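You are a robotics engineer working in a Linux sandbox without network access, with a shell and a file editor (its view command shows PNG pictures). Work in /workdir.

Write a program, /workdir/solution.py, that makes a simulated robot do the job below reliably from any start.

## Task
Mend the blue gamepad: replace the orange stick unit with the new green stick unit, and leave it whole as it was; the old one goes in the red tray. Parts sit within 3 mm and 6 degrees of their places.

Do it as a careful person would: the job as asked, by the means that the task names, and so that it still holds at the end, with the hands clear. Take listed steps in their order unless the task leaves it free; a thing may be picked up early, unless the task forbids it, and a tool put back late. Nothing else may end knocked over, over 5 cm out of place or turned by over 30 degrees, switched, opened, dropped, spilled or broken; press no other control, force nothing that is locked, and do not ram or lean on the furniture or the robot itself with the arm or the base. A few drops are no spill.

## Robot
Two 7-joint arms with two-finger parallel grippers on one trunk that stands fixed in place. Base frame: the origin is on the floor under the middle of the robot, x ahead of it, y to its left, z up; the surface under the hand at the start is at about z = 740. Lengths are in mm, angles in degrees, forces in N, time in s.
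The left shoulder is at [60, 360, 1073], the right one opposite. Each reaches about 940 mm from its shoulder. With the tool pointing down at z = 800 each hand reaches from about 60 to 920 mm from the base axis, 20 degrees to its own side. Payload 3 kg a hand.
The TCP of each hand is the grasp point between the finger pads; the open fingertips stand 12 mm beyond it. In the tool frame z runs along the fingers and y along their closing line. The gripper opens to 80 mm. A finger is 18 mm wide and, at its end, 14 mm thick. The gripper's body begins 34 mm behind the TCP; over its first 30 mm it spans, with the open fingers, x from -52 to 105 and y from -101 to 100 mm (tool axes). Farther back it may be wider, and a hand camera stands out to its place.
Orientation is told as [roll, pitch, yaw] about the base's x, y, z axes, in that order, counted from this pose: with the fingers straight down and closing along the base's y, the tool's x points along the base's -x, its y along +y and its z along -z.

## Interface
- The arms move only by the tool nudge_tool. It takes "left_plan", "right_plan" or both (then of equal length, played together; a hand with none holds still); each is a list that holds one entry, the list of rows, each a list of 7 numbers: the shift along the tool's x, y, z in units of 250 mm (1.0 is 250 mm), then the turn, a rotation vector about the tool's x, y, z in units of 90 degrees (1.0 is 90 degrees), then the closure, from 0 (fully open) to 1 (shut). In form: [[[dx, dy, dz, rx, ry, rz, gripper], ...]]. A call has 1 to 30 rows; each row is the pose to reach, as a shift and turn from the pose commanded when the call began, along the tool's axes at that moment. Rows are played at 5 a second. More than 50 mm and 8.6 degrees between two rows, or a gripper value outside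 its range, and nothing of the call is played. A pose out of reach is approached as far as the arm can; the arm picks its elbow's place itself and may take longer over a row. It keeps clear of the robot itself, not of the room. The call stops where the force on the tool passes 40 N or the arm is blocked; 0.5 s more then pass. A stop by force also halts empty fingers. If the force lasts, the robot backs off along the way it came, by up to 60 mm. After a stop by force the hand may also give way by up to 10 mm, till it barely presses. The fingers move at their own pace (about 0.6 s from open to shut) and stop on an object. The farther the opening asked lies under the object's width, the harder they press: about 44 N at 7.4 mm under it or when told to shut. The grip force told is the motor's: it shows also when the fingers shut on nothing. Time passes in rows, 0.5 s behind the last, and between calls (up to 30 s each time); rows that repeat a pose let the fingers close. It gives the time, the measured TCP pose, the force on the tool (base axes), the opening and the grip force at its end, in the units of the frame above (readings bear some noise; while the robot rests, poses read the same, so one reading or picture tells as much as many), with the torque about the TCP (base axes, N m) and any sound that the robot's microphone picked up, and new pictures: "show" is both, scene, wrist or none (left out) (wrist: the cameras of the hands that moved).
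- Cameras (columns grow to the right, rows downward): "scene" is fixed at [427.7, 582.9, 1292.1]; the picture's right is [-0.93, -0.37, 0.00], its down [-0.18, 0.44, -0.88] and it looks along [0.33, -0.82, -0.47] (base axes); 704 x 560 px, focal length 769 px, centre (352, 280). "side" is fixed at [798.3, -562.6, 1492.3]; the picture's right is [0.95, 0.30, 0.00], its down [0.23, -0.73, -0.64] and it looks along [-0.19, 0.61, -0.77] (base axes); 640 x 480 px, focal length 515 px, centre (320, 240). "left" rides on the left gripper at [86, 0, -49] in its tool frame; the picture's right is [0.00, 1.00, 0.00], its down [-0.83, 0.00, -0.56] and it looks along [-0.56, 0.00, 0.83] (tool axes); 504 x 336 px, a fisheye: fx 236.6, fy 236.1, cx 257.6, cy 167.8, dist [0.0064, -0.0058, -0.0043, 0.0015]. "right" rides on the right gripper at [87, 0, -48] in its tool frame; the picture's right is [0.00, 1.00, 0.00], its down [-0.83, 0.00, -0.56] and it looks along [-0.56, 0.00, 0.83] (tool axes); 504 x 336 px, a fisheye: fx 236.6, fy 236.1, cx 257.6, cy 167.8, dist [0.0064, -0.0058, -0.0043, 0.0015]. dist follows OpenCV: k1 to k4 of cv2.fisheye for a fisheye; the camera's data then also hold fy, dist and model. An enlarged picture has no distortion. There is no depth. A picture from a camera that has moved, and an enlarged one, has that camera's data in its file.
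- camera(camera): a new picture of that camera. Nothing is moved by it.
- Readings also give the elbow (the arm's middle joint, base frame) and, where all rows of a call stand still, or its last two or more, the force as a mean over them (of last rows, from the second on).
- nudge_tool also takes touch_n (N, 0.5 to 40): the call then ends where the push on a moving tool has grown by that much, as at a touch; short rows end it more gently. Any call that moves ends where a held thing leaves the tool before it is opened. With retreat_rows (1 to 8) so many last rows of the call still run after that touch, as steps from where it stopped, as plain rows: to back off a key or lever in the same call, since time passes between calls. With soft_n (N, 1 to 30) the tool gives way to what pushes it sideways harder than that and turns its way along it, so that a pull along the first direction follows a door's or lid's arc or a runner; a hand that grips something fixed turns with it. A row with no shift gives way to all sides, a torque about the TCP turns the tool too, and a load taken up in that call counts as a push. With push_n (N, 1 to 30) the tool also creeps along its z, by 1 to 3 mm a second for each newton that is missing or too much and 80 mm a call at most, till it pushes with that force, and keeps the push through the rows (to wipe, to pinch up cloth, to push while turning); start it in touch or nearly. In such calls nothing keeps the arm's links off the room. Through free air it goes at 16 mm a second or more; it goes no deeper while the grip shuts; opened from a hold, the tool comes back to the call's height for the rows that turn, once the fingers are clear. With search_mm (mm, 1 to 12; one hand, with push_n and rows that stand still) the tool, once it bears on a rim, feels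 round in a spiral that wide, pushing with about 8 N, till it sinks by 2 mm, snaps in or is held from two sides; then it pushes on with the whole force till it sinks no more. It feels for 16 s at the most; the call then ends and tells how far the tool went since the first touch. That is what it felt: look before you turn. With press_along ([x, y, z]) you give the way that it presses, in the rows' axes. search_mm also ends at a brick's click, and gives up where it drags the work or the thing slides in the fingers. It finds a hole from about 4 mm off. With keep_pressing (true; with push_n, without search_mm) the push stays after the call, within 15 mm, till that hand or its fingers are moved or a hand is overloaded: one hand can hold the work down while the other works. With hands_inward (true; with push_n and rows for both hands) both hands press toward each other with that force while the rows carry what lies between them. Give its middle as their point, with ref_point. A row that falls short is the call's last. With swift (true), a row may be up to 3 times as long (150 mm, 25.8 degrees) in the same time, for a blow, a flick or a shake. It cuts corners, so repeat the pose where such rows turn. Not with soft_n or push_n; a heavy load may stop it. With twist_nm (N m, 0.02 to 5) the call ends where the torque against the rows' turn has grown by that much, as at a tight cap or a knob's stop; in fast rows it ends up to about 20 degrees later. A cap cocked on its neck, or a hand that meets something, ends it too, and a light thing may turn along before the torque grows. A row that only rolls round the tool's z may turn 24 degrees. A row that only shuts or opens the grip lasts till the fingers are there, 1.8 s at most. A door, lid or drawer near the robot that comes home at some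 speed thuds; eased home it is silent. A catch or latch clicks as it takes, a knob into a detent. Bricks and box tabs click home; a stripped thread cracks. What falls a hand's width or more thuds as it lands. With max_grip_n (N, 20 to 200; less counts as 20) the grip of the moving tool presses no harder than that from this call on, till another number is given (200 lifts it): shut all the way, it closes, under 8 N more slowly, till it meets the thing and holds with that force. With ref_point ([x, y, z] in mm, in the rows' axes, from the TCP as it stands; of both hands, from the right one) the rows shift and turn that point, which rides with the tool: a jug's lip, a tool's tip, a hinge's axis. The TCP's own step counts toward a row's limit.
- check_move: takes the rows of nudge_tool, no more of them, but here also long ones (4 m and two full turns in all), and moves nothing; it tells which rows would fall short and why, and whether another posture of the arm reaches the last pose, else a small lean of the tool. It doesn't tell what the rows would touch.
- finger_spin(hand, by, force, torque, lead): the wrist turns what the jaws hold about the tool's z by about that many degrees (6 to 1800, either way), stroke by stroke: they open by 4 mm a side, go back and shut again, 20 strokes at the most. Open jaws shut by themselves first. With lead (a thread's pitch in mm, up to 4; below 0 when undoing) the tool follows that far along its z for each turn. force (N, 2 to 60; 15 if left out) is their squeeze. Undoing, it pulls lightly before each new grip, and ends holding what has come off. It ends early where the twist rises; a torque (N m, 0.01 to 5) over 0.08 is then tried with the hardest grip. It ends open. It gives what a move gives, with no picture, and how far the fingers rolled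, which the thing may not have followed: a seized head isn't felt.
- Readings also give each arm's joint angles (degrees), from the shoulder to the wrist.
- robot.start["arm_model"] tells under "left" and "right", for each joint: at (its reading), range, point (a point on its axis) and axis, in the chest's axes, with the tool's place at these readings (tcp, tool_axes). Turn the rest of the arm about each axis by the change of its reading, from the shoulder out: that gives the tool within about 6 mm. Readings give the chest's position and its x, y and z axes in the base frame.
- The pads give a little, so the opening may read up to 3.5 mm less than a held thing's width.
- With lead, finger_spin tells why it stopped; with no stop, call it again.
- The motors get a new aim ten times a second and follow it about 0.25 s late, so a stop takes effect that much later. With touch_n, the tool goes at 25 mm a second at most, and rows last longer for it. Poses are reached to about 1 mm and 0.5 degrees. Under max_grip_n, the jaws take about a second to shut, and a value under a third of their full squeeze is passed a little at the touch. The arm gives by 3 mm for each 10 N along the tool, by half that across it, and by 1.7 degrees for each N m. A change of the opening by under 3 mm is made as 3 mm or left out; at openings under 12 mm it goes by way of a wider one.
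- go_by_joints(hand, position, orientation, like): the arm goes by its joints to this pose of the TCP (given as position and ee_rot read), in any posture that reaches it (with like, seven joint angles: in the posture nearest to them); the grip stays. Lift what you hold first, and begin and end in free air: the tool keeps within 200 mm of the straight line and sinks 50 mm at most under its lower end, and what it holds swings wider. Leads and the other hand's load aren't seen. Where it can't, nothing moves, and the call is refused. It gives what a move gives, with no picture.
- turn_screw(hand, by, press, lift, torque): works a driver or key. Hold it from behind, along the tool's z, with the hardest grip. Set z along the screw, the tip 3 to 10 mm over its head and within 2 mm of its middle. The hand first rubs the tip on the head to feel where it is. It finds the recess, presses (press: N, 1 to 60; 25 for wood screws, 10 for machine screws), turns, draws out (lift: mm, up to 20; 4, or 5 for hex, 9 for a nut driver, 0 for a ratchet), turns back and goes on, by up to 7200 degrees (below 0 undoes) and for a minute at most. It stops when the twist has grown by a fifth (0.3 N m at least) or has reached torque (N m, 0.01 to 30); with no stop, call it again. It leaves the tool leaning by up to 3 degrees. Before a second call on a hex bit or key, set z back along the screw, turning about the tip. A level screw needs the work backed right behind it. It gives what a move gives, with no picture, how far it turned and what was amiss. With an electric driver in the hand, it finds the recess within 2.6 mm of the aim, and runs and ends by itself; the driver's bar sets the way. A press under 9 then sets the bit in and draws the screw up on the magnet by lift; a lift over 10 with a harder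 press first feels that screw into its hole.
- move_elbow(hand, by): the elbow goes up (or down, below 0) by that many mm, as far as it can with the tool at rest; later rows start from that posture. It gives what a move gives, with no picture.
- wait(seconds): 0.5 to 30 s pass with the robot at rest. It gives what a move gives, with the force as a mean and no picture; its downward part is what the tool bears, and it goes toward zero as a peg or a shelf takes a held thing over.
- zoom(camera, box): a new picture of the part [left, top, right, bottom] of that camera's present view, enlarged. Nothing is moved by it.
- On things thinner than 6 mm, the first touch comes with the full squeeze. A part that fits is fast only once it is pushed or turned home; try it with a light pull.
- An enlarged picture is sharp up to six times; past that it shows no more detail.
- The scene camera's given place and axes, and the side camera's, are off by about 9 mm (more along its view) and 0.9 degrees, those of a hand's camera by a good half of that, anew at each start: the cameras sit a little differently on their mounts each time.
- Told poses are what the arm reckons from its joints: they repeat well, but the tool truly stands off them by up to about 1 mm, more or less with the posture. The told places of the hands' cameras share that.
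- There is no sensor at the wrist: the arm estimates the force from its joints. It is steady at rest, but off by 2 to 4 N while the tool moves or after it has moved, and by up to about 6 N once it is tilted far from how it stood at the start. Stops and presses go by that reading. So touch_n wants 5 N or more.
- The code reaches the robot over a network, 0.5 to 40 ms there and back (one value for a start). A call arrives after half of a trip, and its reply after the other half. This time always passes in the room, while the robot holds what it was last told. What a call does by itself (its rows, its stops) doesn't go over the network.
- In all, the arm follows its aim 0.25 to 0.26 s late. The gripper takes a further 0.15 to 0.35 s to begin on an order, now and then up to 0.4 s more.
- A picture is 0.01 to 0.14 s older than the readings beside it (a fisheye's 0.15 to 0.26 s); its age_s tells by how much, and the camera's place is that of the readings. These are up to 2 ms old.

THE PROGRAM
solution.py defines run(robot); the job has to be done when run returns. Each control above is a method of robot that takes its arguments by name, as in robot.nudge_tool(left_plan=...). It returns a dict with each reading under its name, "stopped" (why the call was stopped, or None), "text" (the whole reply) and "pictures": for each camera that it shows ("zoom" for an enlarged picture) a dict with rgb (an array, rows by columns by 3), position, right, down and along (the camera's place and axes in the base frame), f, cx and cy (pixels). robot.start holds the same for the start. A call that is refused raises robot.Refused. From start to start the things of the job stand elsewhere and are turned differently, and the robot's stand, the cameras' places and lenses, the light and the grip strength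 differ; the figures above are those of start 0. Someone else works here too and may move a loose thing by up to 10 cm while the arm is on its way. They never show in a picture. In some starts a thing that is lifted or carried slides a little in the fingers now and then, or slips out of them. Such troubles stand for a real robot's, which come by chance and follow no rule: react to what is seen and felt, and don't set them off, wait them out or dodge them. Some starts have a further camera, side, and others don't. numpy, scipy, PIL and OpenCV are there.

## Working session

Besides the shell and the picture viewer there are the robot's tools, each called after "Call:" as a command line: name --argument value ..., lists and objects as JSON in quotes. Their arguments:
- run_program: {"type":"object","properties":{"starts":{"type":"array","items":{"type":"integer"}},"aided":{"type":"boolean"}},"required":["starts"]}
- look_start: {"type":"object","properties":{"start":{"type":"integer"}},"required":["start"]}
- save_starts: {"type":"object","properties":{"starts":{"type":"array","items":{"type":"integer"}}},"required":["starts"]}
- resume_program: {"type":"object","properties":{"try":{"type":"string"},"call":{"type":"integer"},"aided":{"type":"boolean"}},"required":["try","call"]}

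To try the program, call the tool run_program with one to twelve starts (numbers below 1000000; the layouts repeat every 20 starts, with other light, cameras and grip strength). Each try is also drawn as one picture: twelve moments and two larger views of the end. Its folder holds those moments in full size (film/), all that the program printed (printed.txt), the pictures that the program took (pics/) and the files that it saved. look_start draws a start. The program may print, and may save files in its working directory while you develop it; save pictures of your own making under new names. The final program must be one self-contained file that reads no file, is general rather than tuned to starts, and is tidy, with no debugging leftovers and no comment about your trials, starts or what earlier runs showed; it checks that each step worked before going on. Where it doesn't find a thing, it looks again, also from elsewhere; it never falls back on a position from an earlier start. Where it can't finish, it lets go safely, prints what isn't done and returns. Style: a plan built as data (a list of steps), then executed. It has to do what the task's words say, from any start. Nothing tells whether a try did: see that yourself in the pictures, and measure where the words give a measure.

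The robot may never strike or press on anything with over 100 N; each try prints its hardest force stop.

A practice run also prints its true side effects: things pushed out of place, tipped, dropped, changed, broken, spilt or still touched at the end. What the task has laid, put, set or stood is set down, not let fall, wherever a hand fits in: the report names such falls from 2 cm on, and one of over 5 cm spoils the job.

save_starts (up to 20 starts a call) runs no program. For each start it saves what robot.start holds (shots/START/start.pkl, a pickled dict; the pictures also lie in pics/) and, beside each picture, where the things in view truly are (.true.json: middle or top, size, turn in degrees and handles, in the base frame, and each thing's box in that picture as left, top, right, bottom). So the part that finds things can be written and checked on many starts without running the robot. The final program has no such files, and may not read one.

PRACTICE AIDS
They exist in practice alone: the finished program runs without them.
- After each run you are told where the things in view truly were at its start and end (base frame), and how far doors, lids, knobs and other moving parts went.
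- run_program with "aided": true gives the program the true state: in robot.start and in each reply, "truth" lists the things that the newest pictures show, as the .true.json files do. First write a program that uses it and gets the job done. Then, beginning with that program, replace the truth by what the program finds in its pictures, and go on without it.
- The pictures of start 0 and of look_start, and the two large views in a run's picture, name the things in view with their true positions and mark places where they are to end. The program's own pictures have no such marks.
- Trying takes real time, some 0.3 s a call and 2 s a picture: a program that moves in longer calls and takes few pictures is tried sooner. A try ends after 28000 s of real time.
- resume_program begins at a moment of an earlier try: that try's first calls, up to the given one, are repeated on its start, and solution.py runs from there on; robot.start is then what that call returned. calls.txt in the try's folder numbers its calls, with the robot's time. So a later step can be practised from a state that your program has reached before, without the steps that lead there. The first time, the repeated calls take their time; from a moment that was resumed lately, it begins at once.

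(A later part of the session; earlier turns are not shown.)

View /workdir/pics/t.png

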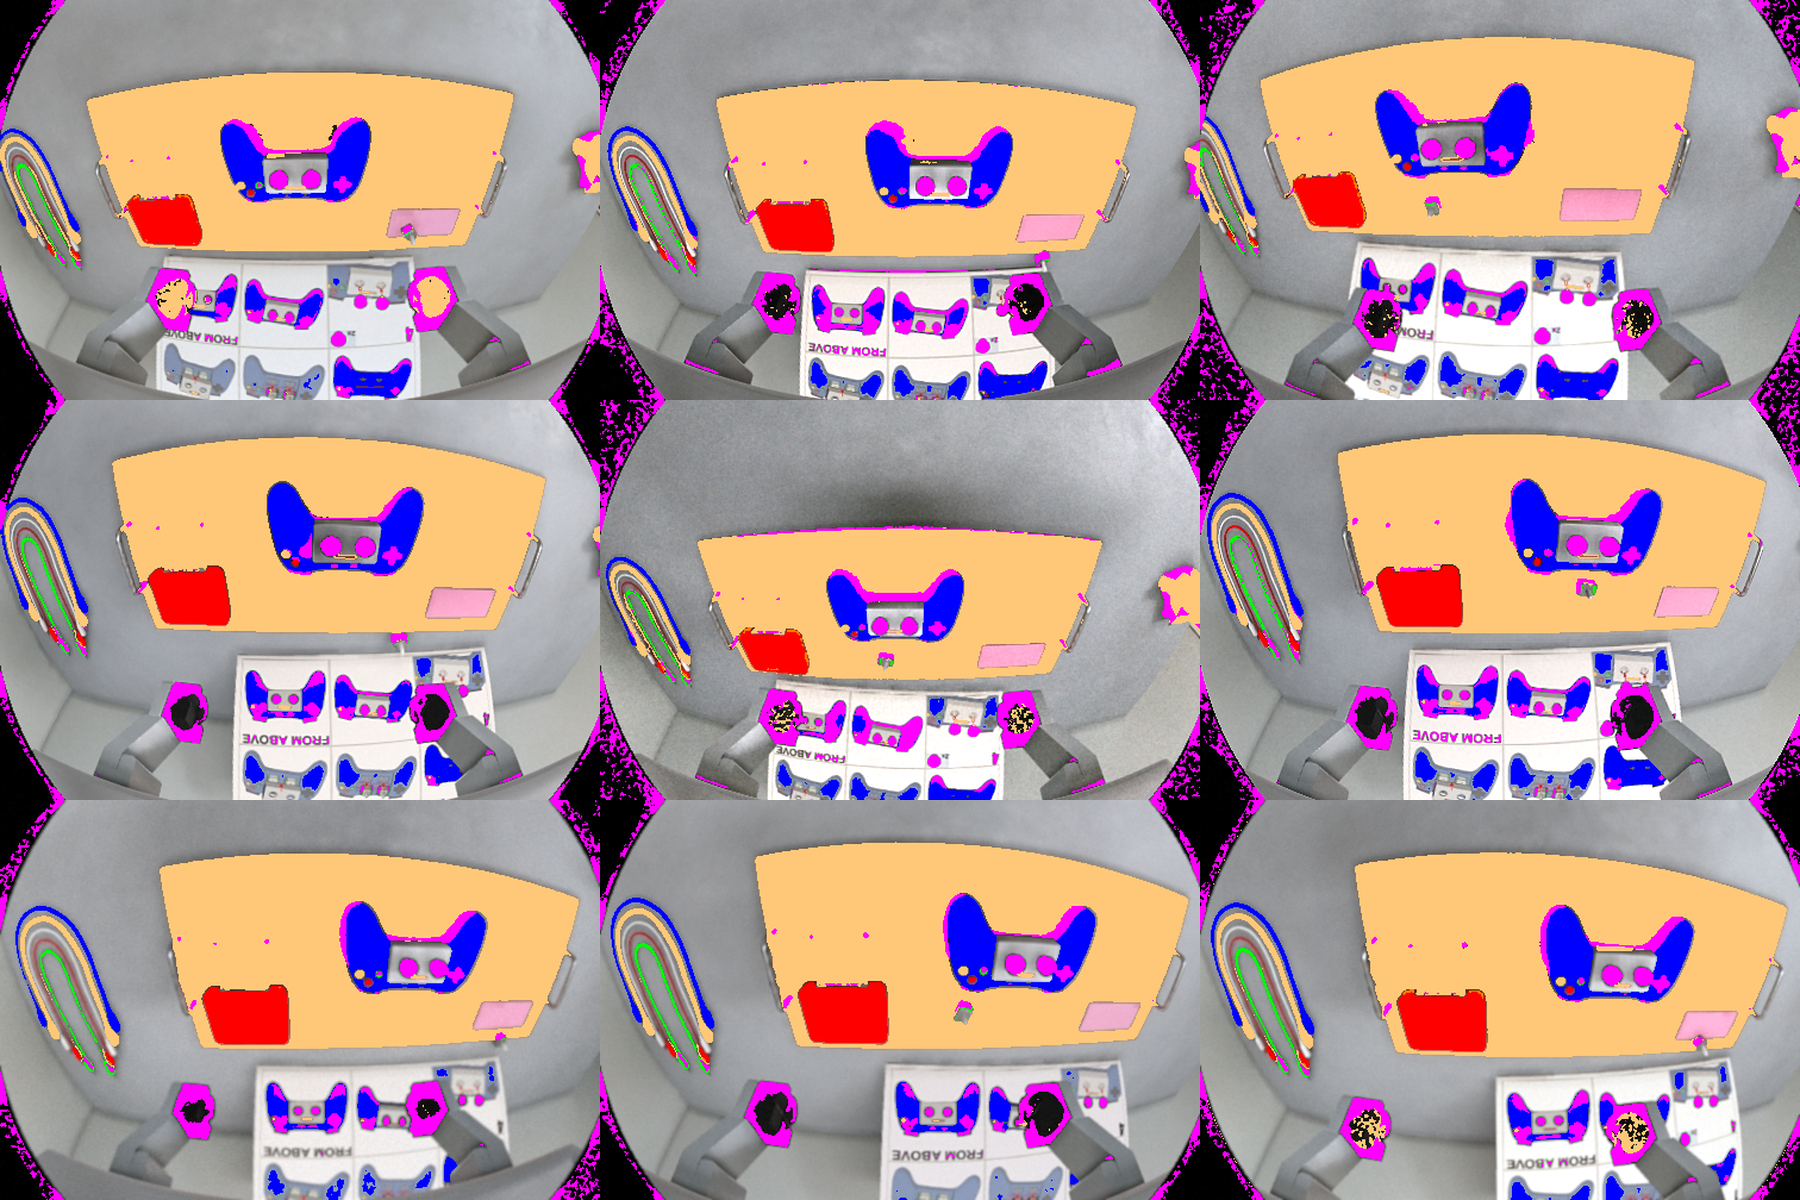

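```bash
cd /workdir && ls && cat build.sh && cat src/p1_geometry.py src/p2_vision.py
```

```text
build.sh
dev
pics
runs
shots
solution.py
src
start0
summ.py
#!/bin/bash
# usage: build.sh [test-file]   (no argument: the clean program; "dev": with logging)
cd /workdir
cat src/p*.py > solution.py
if [ -n "$1" ]; then cat dev/tail_hooks.py >> solution.py; cat dev/$1.py >> solution.py; fi
python3 -c "import ast;ast.parse(open('/workdir/solution.py').read())"
import cv2
import numpy as np
from scipy.ndimage import map_coordinates
from scipy.spatial import ConvexHull
from scipy.spatial.transform import Rotation

UP = np.array([0.0, 0.0, 1.0])
DOWNWARD = np.diag([-1.0, 1.0, -1.0])


# ---------------------------------------------------------------- geometry

def turn(vector):
    """The rotation matrix of a rotation vector in degrees."""
    return Rotation.from_rotvec(np.array(vector, float), degrees=True).as_matrix()


def turn_vector(matrix):
    return Rotation.from_matrix(matrix).as_rotvec(degrees=True)


def wrap(angle, period=360.0):
    return (angle + period / 2) % period - period / 2


class Pose:
    """A place p and axes R; `pose @ x` carries a pose or points into the outer frame."""

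    def __init__(self, p=(0, 0, 0), R=np.eye(3)):
        self.p, self.R = np.array(p, float), np.array(R, float)

    def __matmul__(self, other):
        if isinstance(other, Pose):
            return Pose(self.p + self.R @ other.p, self.R @ other.R)
        return self.p + np.asarray(other, float) @ self.R.T

    def inverse(self):
        return Pose(-self.R.T @ self.p, self.R.T)

    def shifted(self, by):
        return Pose(self.p + by, self.R)

    def nudged(self, step):
        """Shifted by step[:3] and turned by step[3:], both in the outer frame's axes."""
        return Pose(self.p + step[:3], turn(step[3:]) @ self.R)

    @property
    def yaw(self):
        return np.degrees(np.arctan2(self.R[1, 0] - self.R[0, 1], self.R[0, 0] + self.R[1, 1]))

    @property
    def tilt(self):
        return np.degrees(np.arccos(np.clip(self.R[2, 2], -1, 1)))


def upright(p, yaw=0.0):
    return Pose(p, turn(yaw * UP))


class Solid:
    """A convex piece of a thing. Its outline stands out in `tint`; without one it only hides."""

    def __init__(self, points, tint=None):
        self.points, self.tint = np.array(points, float), tint
        self.planes = np.unique(ConvexHull(self.points).equations.round(6), axis=0)

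    def entry(self, origin, rays):
        """How far along each ray it is first met; infinite where the ray misses it."""
        gap = -(self.planes[:, :3] @ origin + self.planes[:, 3])
        rate = rays @ self.planes[:, :3].T
        along = gap / np.where(np.abs(rate) < 1e-9, 1e-9, rate)
        near = np.where(rate <= -1e-9, along, 0).max(axis=1)
        far = np.where(rate > -1e-9, along, np.inf).min(axis=1)
        return np.where(near < far, near, np.inf)


def block(xs, ys, zs, tint=None):
    return Solid([(x, y, z) for x in xs for y in ys for z in zs], tint)


def lathed(x, y, profile, tint=None):
    """A round, upright solid from (radius, height) pairs."""
    angles = np.linspace(0, 2 * np.pi, 28, endpoint=False)
    return Solid([(x + r * np.cos(a), y + r * np.sin(a), z) for r, z in profile for a in angles], tint)


# ---------------------------------------------------------------- pictures

TINTS = {
    'not blue': lambda r, g, b: np.maximum(r, g) - b,
    'warm': lambda r, g, b: r - b,
    'light': lambda r, g, b: (r + g + b) / 3,
    'dark': lambda r, g, b: -np.maximum(np.maximum(r, g), b),
    'white': lambda r, g, b: np.minimum(np.minimum(r, g), b),
    'green': lambda r, g, b: 200 * (g - np.maximum(r, b)) / (r + g + b + 40),
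    'orange': lambda r, g, b: 200 * (r - g) / (r + g + b + 40),
}


class Camera:
    """A hand's camera: its pose on the tool, its wide lens and the gains that make grey grey."""

    def __init__(self, picture, tool):
        axes = np.array([picture['right'], picture['down'], picture['along']], float).T
        self.pose = tool.inverse() @ Pose(picture['position'], Rotation.from_matrix(axes).as_matrix())
        self.leeway = np.array([5, 5, 5, 1, 1, 1.0])
        self.wide, self.gains = picture, np.ones(3, np.float32)

    def balance(self, picture):
        pixels = np.asarray(picture['rgb'], np.float32).reshape(-1, 3)
        pixels = pixels[pixels.min(axis=1) > 25]
        level = pixels.mean(axis=1, keepdims=True)
        self.gains = 150 / np.median(level) / np.median(pixels / level, axis=0)


class View:
    """One picture, with the pose and the shape of the hand that took it."""

    def __init__(self, picture, camera, tool, hand):
        self.rgb = np.asarray(picture['rgb'], np.float32) * camera.gains
        self.camera, self.tool, self.hand = camera, tool, hand
        self.focal = np.array([picture['f'], picture.get('fy', picture['f'])], float)
        self.centre = np.array([picture['cx'], picture['cy']], float) - 0.5
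        self.bend = [*picture['dist'][::-1], 1] if picture.get('model') == 'fisheye' else None
        self.tinted = {}

    @property
    def eye(self):
        return self.tool @ self.camera.pose

    def project(self, points):
        eye = self.eye
        q = (np.asarray(points, float) - eye.p) @ eye.R
        if self.bend is None:
            return self.centre + self.focal * q[..., :2] / np.maximum(q[..., 2:], 1.0)
        radius = np.maximum(np.hypot(q[..., 0], q[..., 1]), 1e-9)
        angle = np.arctan2(radius, q[..., 2])
        scale = angle * np.polyval(self.bend, angle ** 2) / radius
        return self.centre + self.focal * q[..., :2] * scale[..., None]

    def rays(self, pixels):
        q = (np.asarray(pixels, float) - self.centre) / self.focal
        depth = np.ones_like(q[..., :1])
        if self.bend is not None:
            angle = radius = np.maximum(np.linalg.norm(q, axis=-1, keepdims=True), 1e-9)
            for _ in range(4):
                angle = radius / np.polyval(self.bend, angle ** 2)
            q, depth = q * np.sin(angle) / radius, np.cos(angle)
        rays = np.concatenate([q, depth], -1) @ self.eye.R.T
        return rays / np.linalg.norm(rays, axis=-1, keepdims=True)

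    def on_level(self, pixels, z):
        rays, origin = self.rays(pixels), self.eye.p
        return origin + rays * (z - origin[2]) / rays[..., 2:]

    def pixels_per_mm(self, point):
        return self.focal[0] / max((point - self.eye.p) @ self.eye.R[:, 2], 30.0)

    def holds(self, pixels, margin=0):
        return ((pixels >= margin) & (pixels <= np.array(self.rgb.shape[1::-1]) - 1 - margin)).all(-1)

    def sample(self, tint, pixels, blur):
        if (tint, blur) not in self.tinted:
            plain = TINTS[tint](*np.moveaxis(self.rgb, -1, 0))
            self.tinted[tint, blur] = cv2.GaussianBlur(plain, (0, 0), blur)
        return map_coordinates(self.tinted[tint, blur], [pixels[..., 1], pixels[..., 0]], order=1, mode='nearest')

    def fall(self, tint, inner, outer, blur):
        """How much a tint falls from the inner to the outer pixels; for 'any', how the colour changes."""
        if tint == 'any':
            return np.hypot(self.fall('light', inner, outer, blur), self.fall('warm', inner, outer, blur)) * 0.7
        return self.sample(tint, inner, blur) - self.sample(tint, outer, blur)


# ---------------------------------------------------------------- fitting shapes to pictures

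class Body:
    """A shape at a pose: in the base frame or, if `held`, in the tool's. A fit may shift and
    turn it by about `leeway` (mm and degrees in that frame's axes; 0 keeps it fixed)."""

    def __init__(self, solids, pose, leeway=(0,) * 6, held=False):
        self.solids, self.pose, self.held = solids, pose, held
        self.leeway = np.array(leeway, float)
        self.match = self.seen = 0.0

    def placed(self, view):
        return view.tool @ self.pose if self.held else self.pose


class Outline:
    """Points on those rims of a body that a view should show, and the edges found near them."""

    def __init__(self, view, body, others=()):
        self.view, self.body = view, body
        pose = body.placed(view)
        self.scale = view.pixels_per_mm(pose.p)
        rims = [self.rim(solid, pose) for solid in body.solids if solid.tint]
        self.points, self.normals, self.tints = (np.concatenate(part) for part in zip(*rims))
        self.pixels = view.project(pose @ self.points)
        self.keep(view.holds(self.pixels, 3))
        self.keep(~self.hidden(pose, [body, view.hand, *others]))
        self.edges, self.weights = self.pixels, np.zeros(len(self.pixels))

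    def rim(self, solid, pose):
        pixels = self.view.project(pose @ solid.points)
        start = cv2.convexHull(pixels.astype(np.float32), returnPoints=False).ravel()
        end = np.roll(start, -1)
        sides = pixels[end] - pixels[start]
        lengths = np.maximum(np.linalg.norm(sides, axis=1), 1e-6)
        marks = np.r_[0, np.cumsum(lengths)]
        count = int(np.clip(marks[-1] / max(2.0, 0.8 * self.scale), 8, 240))
        at = (np.arange(count) + 0.5) * marks[-1] / count
        side = np.searchsorted(marks, at) - 1
        share = ((at - marks[side]) / lengths[side])[:, None]
        points = solid.points[start[side]] * (1 - share) + solid.points[end[side]] * share
        normals = (sides[:, ::-1] * [1, -1] / lengths[:, None])[side]
        return points, normals, np.full(count, solid.tint, 'U12')

    def keep(self, chosen):
        self.points, self.normals = self.points[chosen], self.normals[chosen]
        self.tints, self.pixels = self.tints[chosen], self.pixels[chosen]

    def hidden(self, pose, bodies):
        """Which points lie behind a solid, or in front of one of their own tint."""
        origin = self.view.eye.p
        distance = np.linalg.norm(pose @ self.points - origin, axis=1)
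        rays = self.view.rays(self.pixels + self.normals * max(1.0, 0.6 * self.scale))
        lost = np.zeros(len(rays), bool)
        for body in set(bodies):
            inward = body.placed(self.view).inverse()
            for solid in body.solids:
                entry = solid.entry(inward @ origin, rays @ inward.R.T)
                lost |= (entry < distance - 1.5) | (np.isfinite(entry) & (self.tints == solid.tint))
        return lost

    def steps(self, shifts, width):
        """The fall of the tint across each point (rows) when moved by each of the shifts."""
        falls = np.zeros(shifts.shape[:2])
        for tint in set(self.tints):
            mine = self.tints == tint
            at = self.pixels[mine, None] + shifts[mine]
            across = self.normals[mine, None] * width
            falls[mine] = self.view.fall(tint, at - across, at + across, width)
        return falls

    def slide(self, slack):
        """Moves the whole outline by up to `slack` mm to where it fits best; gives its score."""
        if len(self.pixels) < 6:
            return 0.0
        pace = max(1.0, round(max(0.5, slack / 16) * self.scale))
        line = np.arange(-round(slack * self.scale / pace), round(slack * self.scale / pace) + 1) * pace
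        shifts = np.stack(np.meshgrid(line, line), -1).reshape(-1, 2)
        falls = self.steps(np.broadcast_to(shifts, (len(self.pixels), *shifts.shape)), pace)
        scores = (np.tanh(falls / 15) * np.where(self.tints == 'any', 0.3, 1)[:, None]).mean(axis=0)
        self.pixels = self.pixels + shifts[scores.argmax()]
        return scores.max()

    def find_edges(self, reach):
        """Looks across each point, `reach` mm either way, for a near and strong edge."""
        span = max(2.0, reach * self.scale)
        line = np.arange(-np.ceil(span * 2) - 1, np.ceil(span * 2) + 2) / 2
        falls = self.steps(self.normals[:, None] * line[:, None], 1.0)
        middle = falls[:, 1:-1]
        peaks = np.where((middle >= falls[:, :-2]) & (middle > falls[:, 2:]), np.maximum(middle, 0), 0)
        best = (peaks * np.exp(-(line[1:-1] / span) ** 2)).argmax(axis=1)
        rows = np.arange(len(best))
        before, top, after = (falls[rows, best + k] for k in range(3))
        fine = 0.25 * (before - after) / np.minimum(before - 2 * top + after, -1e-6)
        self.edges = self.pixels + self.normals * (line[best + 1] + np.clip(fine, -0.25, 0.25))[:, None]
        self.weights = np.clip((peaks[rows, best] - 2) / 8, 0, 1)

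    def misses(self):
        """How far (mm) each point stands off its edge."""
        pixels = self.view.project(self.body.placed(self.view) @ self.points)
        return ((pixels - self.edges) * self.normals).sum(axis=1) / self.scale


def settle(outlines, movers, origins, softness):
    """Robust least squares on the poses of the movers, each tied to its origin by its leeway."""
    free = [(mover, axis) for mover in movers for axis in np.flatnonzero(mover.leeway)]
    weights = np.concatenate([outline.weights for outline in outlines])
    ties = np.array([mover.leeway[axis] ** -2 for mover, axis in free])
    for _ in range(3):
        misses = np.concatenate([outline.misses() for outline in outlines])
        slopes, strain = [], []
        for mover, axis in free:
            pose, origin = mover.pose, origins[mover]
            mover.pose = pose.nudged(np.eye(6)[axis] * 0.01)
            slopes.append((np.concatenate([outline.misses() for outline in outlines]) - misses) / 0.01)
            mover.pose = pose
            strain.append(np.r_[pose.p - origin.p, turn_vector(pose.R @ origin.R.T)][axis])
        slopes = np.array(slopes)
        trust = weights / (1 + (misses / softness) ** 2) ** 2 / 0.4 ** 2
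        step = -np.linalg.solve((slopes * trust) @ slopes.T + np.diag(ties), slopes @ (trust * misses) + ties * strain)
        for (mover, axis), amount in zip(free, step):
            mover.pose = mover.pose.nudged(np.eye(6)[axis] * amount)


def fit(sights, others=(), slack=0.0, camera=None):
    """Fits bodies (and the camera's mount, if given) to pictures; sights are (view, body) pairs.
    Each body is left with `match`, the share of its outline that lies on edges, and `seen`."""
    bodies = list(dict.fromkeys(body for _, body in sights))
    movers = bodies + ([camera] if camera else [])
    origins = {mover: mover.pose for mover in movers}
    for round_number, reach in enumerate((1.6, 1.6, 1.0, 0.6)):
        outlines = [Outline(view, body, others) for view, body in sights]
        for outline in outlines:
            if slack and round_number == 0:
                outline.slide(slack)
            outline.find_edges(reach)
        if any(mover.leeway.any() for mover in movers):
            settle(outlines, movers, origins, reach / 2 + (slack if round_number == 0 else 0))
    for body in bodies:
        hits = [(np.abs(o.misses()) < max(0.45, 0.8 / o.scale)) & (o.weights > 0.1) for o in outlines if o.body is body]
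        body.seen = sum(map(len, hits))
        body.match = sum(map(np.sum, hits)) / max(body.seen, 20)
    return outlines
```

```bash
cd /workdir && cat src/p3_shapes.py src/p4_finding.py src/p5_hand.py dev/tail_hooks.py dev/t1.py
```

```text
# ---------------------------------------------------------------- shapes (mm, z up from the foot)

def hand_shape(opening):
    """The black pads, the fingers and the palm, in the tool's frame."""
    inner = opening / 2 if opening > 1 else -1.57
    solids = [block((-31, 31), (-101, 101), (-100, -34))]
    for side in (-1, 1):
        solids += [
            Solid([(x, side * (inner + y), z) for y in (0, 10)
                   for x, z in ((8.66, 9.4), (8.66, -5.5), (-9, -6.0), (-9, 9))], 'dark'),
            Solid([(x, side * (inner + y), z) for x in (-9.5, 9.5)
                   for y, z in ((8.2, -5), (16.5, -5), (25, -34), (34, -34))]),
            block((-8.5, 8.5), (side * (inner + 11), side * (inner + 15)), (-5, 9))]
        if opening > 70:
            solids.append(block((-11, 11), (side * (inner - 1.5), side * (inner + 2)), (-7, 13)))
    return Body(solids, Pose(), held=True)


def unit_shape(colour):
    """A stick unit: two coloured plates on a metal case, and the stem."""
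    plates = [block((-7.7, 7.7), (side * 7.65, side * 10.85), (0.45, 13.5), colour) for side in (-1, 1)]
    return plates + [block((-8.7, 8.7), (-7.8, 7.8), (0, 14.2)), block((-8.9, 8.9), (-8, 8), (14.4, 14.5), 'any'),
                     lathed(0, 0, [(3.05, 14.5), (3.05, 27.7), (1.35, 31.3)], 'any')]


def moved(solids, pose):
    return [Solid(pose @ solid.points, solid.tint) for solid in solids]


# The gamepad's origin is on the board under the cover's middle; its handles point along -x.
BUTTON = [(4.83, 26.9), (4.83, 27.3), (3.4, 28.7)]
GAMEPAD = [
    lathed(24.7, -54.5, BUTTON, 'not blue'), lathed(14.1, -65.1, BUTTON, 'not blue'),
    lathed(14.1, -43.9, BUTTON, 'not blue'),
    block((2.8, 25.4), (50.8, 58.4), (25.5, 28.25), 'not blue'),
    block((10.3, 17.9), (43.3, 65.9), (25.5, 28.25), 'not blue'),
    block((26.35, 29.55), (7.25, 14.95), (25.7, 26.05), 'not blue'),
    block((26.35, 29.55), (-14.95, -7.25), (25.7, 26.05), 'not blue'),
    block((22.3, 32), (-40, 40), (2, 25.3)), block((-22, 22), (-40, 40), (2, 14.8)),
    block((-30, 22), (35.4, 70), (2, 25.3)), block((-30, 22), (-70, -35.4), (2, 25.3))]
COVER = [
    Solid([(sx * (21.95 - a), sy * (35.15 - b), z) for sx in (-1, 1) for sy in (-1, 1)
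           for a, b, z in ((1, 1, 19), (0, 1, 18), (1, 0, 18), (0, 1, 0), (1, 0, 0))], 'white'),
    block((12.05, 15.6), (-12.1, 12.1), (19, 19.1), 'orange'),
    *(lathed(-3.1, y, [(7.55, 19), (7.55, 19.1)], 'any') for y in (-17.65, 17.65))]
THUMB = [lathed(0, 0, [(10.5, 10.2), (10.5, 15.8), (9, 17.1)], 'dark'),
         lathed(0, 0, [(5.5, 0), (5.5, 10.2)], 'dark')]
PEG = [lathed(0, 0, [(2.67, 0), (2.67, 3.5), (1.2, 6.9)], 'dark')]
COVER_SEAT = Pose([0, 0, 15])
SOCKETS = [Pose([-3.1, y, 11]) for y in (-17.65, 17.65)]
THUMB_SEAT = Pose([0, 0, 21])
WHOLE_GAMEPAD = GAMEPAD + moved(COVER, COVER_SEAT) + [
    solid for socket in SOCKETS for solid in moved(THUMB[:1], socket @ THUMB_SEAT)]


# ---------------------------------------------------------------- finding things

COLOURS = {
    'board': lambda r, g, b: (r > 1.25 * b) & (g > 1.08 * b) & (r > g) & (r < 1.6 * g) & (r > 12),
    'blue': lambda r, g, b: (b > 1.3 * r + 5) & (b > 1.1 * g),
    'red': lambda r, g, b: (r > 2.2 * g + 10) & (r > 2.2 * b) & (g < 1.5 * b + 25),
    'green': lambda r, g, b: (g > 1.15 * r + 4) & (g > 1.15 * b + 4),
    'orange': lambda r, g, b: (r > 1.7 * g + 10) & (g > 1.4 * b + 5),
    'white': lambda r, g, b: (b > 0.85 * r) & (r > 0.85 * b) & (g > 70),
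    'black': lambda r, g, b: np.maximum(r, b) < 0.55 * cv2.medianBlur(
        np.maximum(r, b).clip(0, 255).astype(np.uint8), 41),
}


class Patch:
    """A patch of one colour, as it would lie on a level surface; yaw is that of its short side."""

    def __init__(self, points):
        flat = points[:, :2].astype(np.float32)
        middle, size, angle = cv2.minAreaRect(flat)
        self.pose = upright([*middle, points[0, 2]], wrap(angle + (90 if size[0] > size[1] else 0), 180))
        self.size = np.sort(size)

    def reaches(self, points, margin=0.0):
        return (np.abs((self.pose.inverse() @ points)[..., :2]) < self.size / 2 + margin).all(-1)


def coloured(view, colour):
    return COLOURS[colour](*np.moveaxis(cv2.GaussianBlur(view.rgb, (0, 0), 0.7), -1, 0))


def patches(view, colour, z, lengths, bridge=1):
    """The patches of a colour whose long side is within `lengths`; `bridge` pixels of gap are closed."""
    mask = cv2.morphologyEx(coloured(view, colour).astype(np.uint8), cv2.MORPH_CLOSE, np.ones((bridge, bridge)))
    found = []
    for contour in cv2.findContours(mask, cv2.RETR_LIST, cv2.CHAIN_APPROX_NONE)[0]:
        pixels = contour[:, 0]
        if len(pixels) > 3 and cv2.contourArea(contour, True) <= 0 and view.rays(pixels)[:, 2].max() < -0.15:
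            found.append(Patch(view.on_level(pixels, z)))
    return [patch for patch in found if lengths[0] < patch.size[1] < lengths[1]]


def best_fit(view, solids, guesses, leeway, slack, others=(), held=False):
    """The body that fits a picture best, starting from the likeliest of many guessed poses."""
    bodies = [Body(solids, guess, leeway, held) for guess in guesses]
    if len(bodies) > 4:
        bodies = sorted(bodies, key=lambda body: -Outline(view, body, others).slide(slack))[:4]
    for body in bodies:
        fit([(view, body)], others, slack)
        fit([(view, body)], others)
    return max(bodies, key=lambda body: body.match)


def bare_spot(view, board, wanted, room, margin):
    """The place on the board nearest to `wanted` that has `room` mm of bare board round it."""
    lines = [np.arange(8 - side / 2, side / 2 - 8, 2.0) for side in board.size]
    points = board.pose @ np.stack(np.meshgrid(*lines, [0.0], indexing='ij'), -1)[:, :, 0]
    pixels = view.project(points)
    bare = map_coordinates(coloured(view, 'board').astype(np.uint8), [pixels[..., 1], pixels[..., 0]], order=0)
    clearance = 2 * cv2.distanceTransform(cv2.medianBlur(bare, 3), cv2.DIST_L2, 5)
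    cost = np.linalg.norm(points - wanted, axis=-1) + 20 * np.maximum(room - clearance, 0)
    return points.reshape(-1, 3)[np.where(board.reaches(points, -margin), cost, np.inf).argmin()]


# ---------------------------------------------------------------- the hands

class Trouble(Exception):
    """A step did not work out."""


def pointing(yaw, lean=0.0, toward=180.0):
    """Tool axes: fingers down and turned by yaw, the wrist leaning toward a compass angle."""
    hinge = turn(toward * UP) @ [0, 1, 0]
    return turn(lean * hinge) @ turn(yaw * UP) @ DOWNWARD


class Hand:
    def __init__(self, robot, side):
        self.robot, self.side = robot, side
        self.read(robot.start)
        self.aim, self.width = self.pose, 80.0
        self.camera = Camera(robot.start['pictures'][side], self.pose)

    def read(self, reply):
        axes = Rotation.from_euler('xyz', reply[self.side + '_ee_rot'], degrees=True).as_matrix()
        self.pose = Pose(reply[self.side + '_position'], axes @ DOWNWARD)
        self.opening = reply[self.side + '_opening']
        self.force = np.array(reply[self.side + '_ft_force'], float)
        self.reply = reply

    def rows(self, goal, pace=45.0):
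        shift = self.aim.R.T @ (goal.p - self.aim.p)
        spin = turn_vector(self.aim.R.T @ goal.R)
        count = int(np.clip(np.ceil(max(np.linalg.norm(shift) / pace, np.linalg.norm(spin) / 7.5)), 1, 27))
        return [[*map(float, np.r_[shift / 250, spin / 90] * (k + 1) / count), 1 - self.width / 80]
                for k in range(count)]

    def move(self, goal, pace=45.0, dwell=0, **options):
        """Goes straight to the goal; tells whether it got there unhindered."""
        rows = self.rows(goal, pace)
        self.read(self.robot.nudge_tool(**{self.side + '_plan': [rows + rows[-1:] * dwell]}, **options))
        arrived = not self.reply['stopped'] and np.linalg.norm(self.pose.p - goal.p) < 4
        self.aim = goal if arrived and 'push_n' not in options else self.pose
        return arrived

    def set_jaws(self, width, **options):
        self.width = width
        self.move(self.aim, dwell=3, **options)

    def view(self, picture):
        return View(picture, self.camera, self.pose, hand_shape(self.opening))

    def look_wide(self):
        return self.view(self.robot.camera(camera=self.side)['pictures'][self.side])

    def look(self, point, radius):
        """An enlarged picture of what lies within `radius` mm of a point."""
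        wide = self.view(self.camera.wide)
        size = np.array(wide.rgb.shape[1::-1])
        half = np.clip(wide.focal[0] * np.arctan2(radius, np.linalg.norm(point - wide.eye.p)), 42, 150)
        middle = np.clip(wide.project(point), half, size - half)
        box = [int(edge) for edge in np.r_[middle - half, middle + half]]
        return self.view(self.robot.zoom(camera=self.side, box=box)['pictures']['zoom'])

    def facing(self, point, axes, distance):
        """The tool pose from which the camera looks straight at a point."""
        mount = self.camera.pose
        return Pose(point - axes @ (mount @ [0, 0, distance]), axes)


# ======================= dev hooks
import pickle as _pk, time as _time
np.set_printoptions(suppress=True, precision=2, linewidth=200)
_LOG=open('log.txt','w',buffering=1); _N=[0]; _TAG=['']; _TRUTH={}
def log(*a): print(*a,file=_LOG)
def _truth(r):
    for t in r.get('truth',[]) or []:
        if 'centre' in t: _TRUTH.setdefault(t['name'],[]).append(t)
_view=Hand.view
def _v(self,picture):
    v=_view(self,picture)
    if picture is not self.camera.wide:
        _N[0]+=1; v.n=_N[0]; d=dict(picture); d.update(tool=(self.pose.p,self.pose.R),opening=self.opening,side=self.side,mount=(self.camera.pose.p,self.camera.pose.R),gains=self.camera.gains,tag=_TAG[0],truth=getattr(self.robot,'last',{}).get('truth'))
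        _pk.dump(d,open(f'v{_N[0]:03d}.pkl','wb')); log('  view',_N[0],self.side,_TAG[0])
    return v
Hand.view=_v
_move=Hand.move
def _m(self,goal,*a,**k):
    ok=_move(self,goal,*a,**k); r=self.reply
    extra=[l for l in r['text'].split('\n') if l.strip() and not l.startswith(('left_','right_','time_s','chest'))]
    log(f"#{getattr(self.robot,'n',0)} t{r['time_s']}",self.side[0],goal.p.round(1),'err',(self.pose.p-goal.p).round(1),turn_vector(self.pose.R@goal.R.T).round(1),'F',self.force.round(0),'o',self.opening,{x:y for x,y in k.items() if x not in('dwell','pace','press_along')} or '',extra or '')
    return ok
Hand.move=_m
class _Spy:
    def __init__(s,robot): s._r=robot; s.start=robot.start; s.Refused=robot.Refused; s.n=0; s.last={}
    def __getattr__(s,name):
        f=getattr(s._r,name)
        def g(**k):
            r=f(**k); s.n+=1; s.last=r; return r
        return g
def run(robot):
    robot=_Spy(robot)
    L=Hand(robot,'left'); R=Hand(robot,'right')
    T={t['name']:t for t in robot.start['truth']}
    b=np.array(T['brown work board']['centre']); C=np.array([b[0]-21,b[1],746]); U=np.array([t for t in robot.start['truth'] if t['name']=='green stick unit'][0]['centre'])
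    def calib(H):
        _TAG[0]='pad0'; H.move(H.facing(C+[0,0,30],pointing(0),190),dwell=1)
        H.camera.balance(H.look_wide().__dict__ and robot.last['pictures'][H.side])
        H.look(C+[0,0,30],80)
        _TAG[0]='f80'; H.look(H.pose@[0,0,2],65)
        H.set_jaws(0); _TAG[0]='f0'; H.look(H.pose@[0,0,2],20); H.set_jaws(30)
    def unit(H):
        for i,(ax,d) in enumerate([(pointing(0,10),200),(pointing(0,10),135)]):
            _TAG[0]=f'unit{i}'; H.move(H.facing(U,ax,d),dwell=1); H.look(U,28)
        _TAG[0]='unit2'; ax=pointing(0,10); H.move(Pose(U+[0,0,14]-ax[:,2]*25,ax),dwell=1); H.look(U,28)
        H.move(H.aim.shifted([-60,0,120]))
    L.move(Pose([480,430,1000],pointing(0)))
    R.move(Pose([600,-40,1000],pointing(0)),dwell=1); _TAG[0]='survey'; R.look_wide()
    calib(R)
    _TAG[0]='pad90'; R.move(R.facing(C+[0,0,30],pointing(90),170),dwell=1); R.look(C+[0,0,30],75)
    _TAG[0]='hover'; P=Pose(C+[-3,-17.5,75],pointing(90)); R.move(P,dwell=1); R.look(C+[0,0,30],75)
    for d in ([0,0,-5],[0,0,-5],[.5,0,0],[.5,0,0],[0,.5,0],[0,.5,0],[0,0,0],[0,0,0],[0,0,5],[0,0,5]): R.move(R.aim.shifted(d))
    for k,v in enumerate((-167,-226)):
        Q=C+[-20,v,5]; _TAG[0]=f'peg{k}'; R.move(Pose(Q+[0,0,75],pointing(90))); R.move(Pose(Q+[0,0,45],pointing(90)),dwell=1); R.look(Q,20)
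    R.move(R.aim.shifted([0,0,50]))
    Q=C+[-20,-196,5]; _TAG[0]='peg2'; R.move(R.facing(Q,pointing(0),150),dwell=1); R.look(Q,45)
    Q=C+[81,-195,15]; _TAG[0]='tray'; R.move(Pose(Q+[0,0,70],pointing(0)),dwell=1); R.look(Q,70)
    R.move(R.aim.shifted([-60,0,100]))
    if np.hypot(*(U[:2]-[60,-360]))<np.hypot(*(U[:2]-[60,360])): unit(R)
    else:
        R.move(Pose([480,-430,1000],pointing(0))); calib(L); L.move(L.aim.shifted([0,0,40])); unit(L)
```

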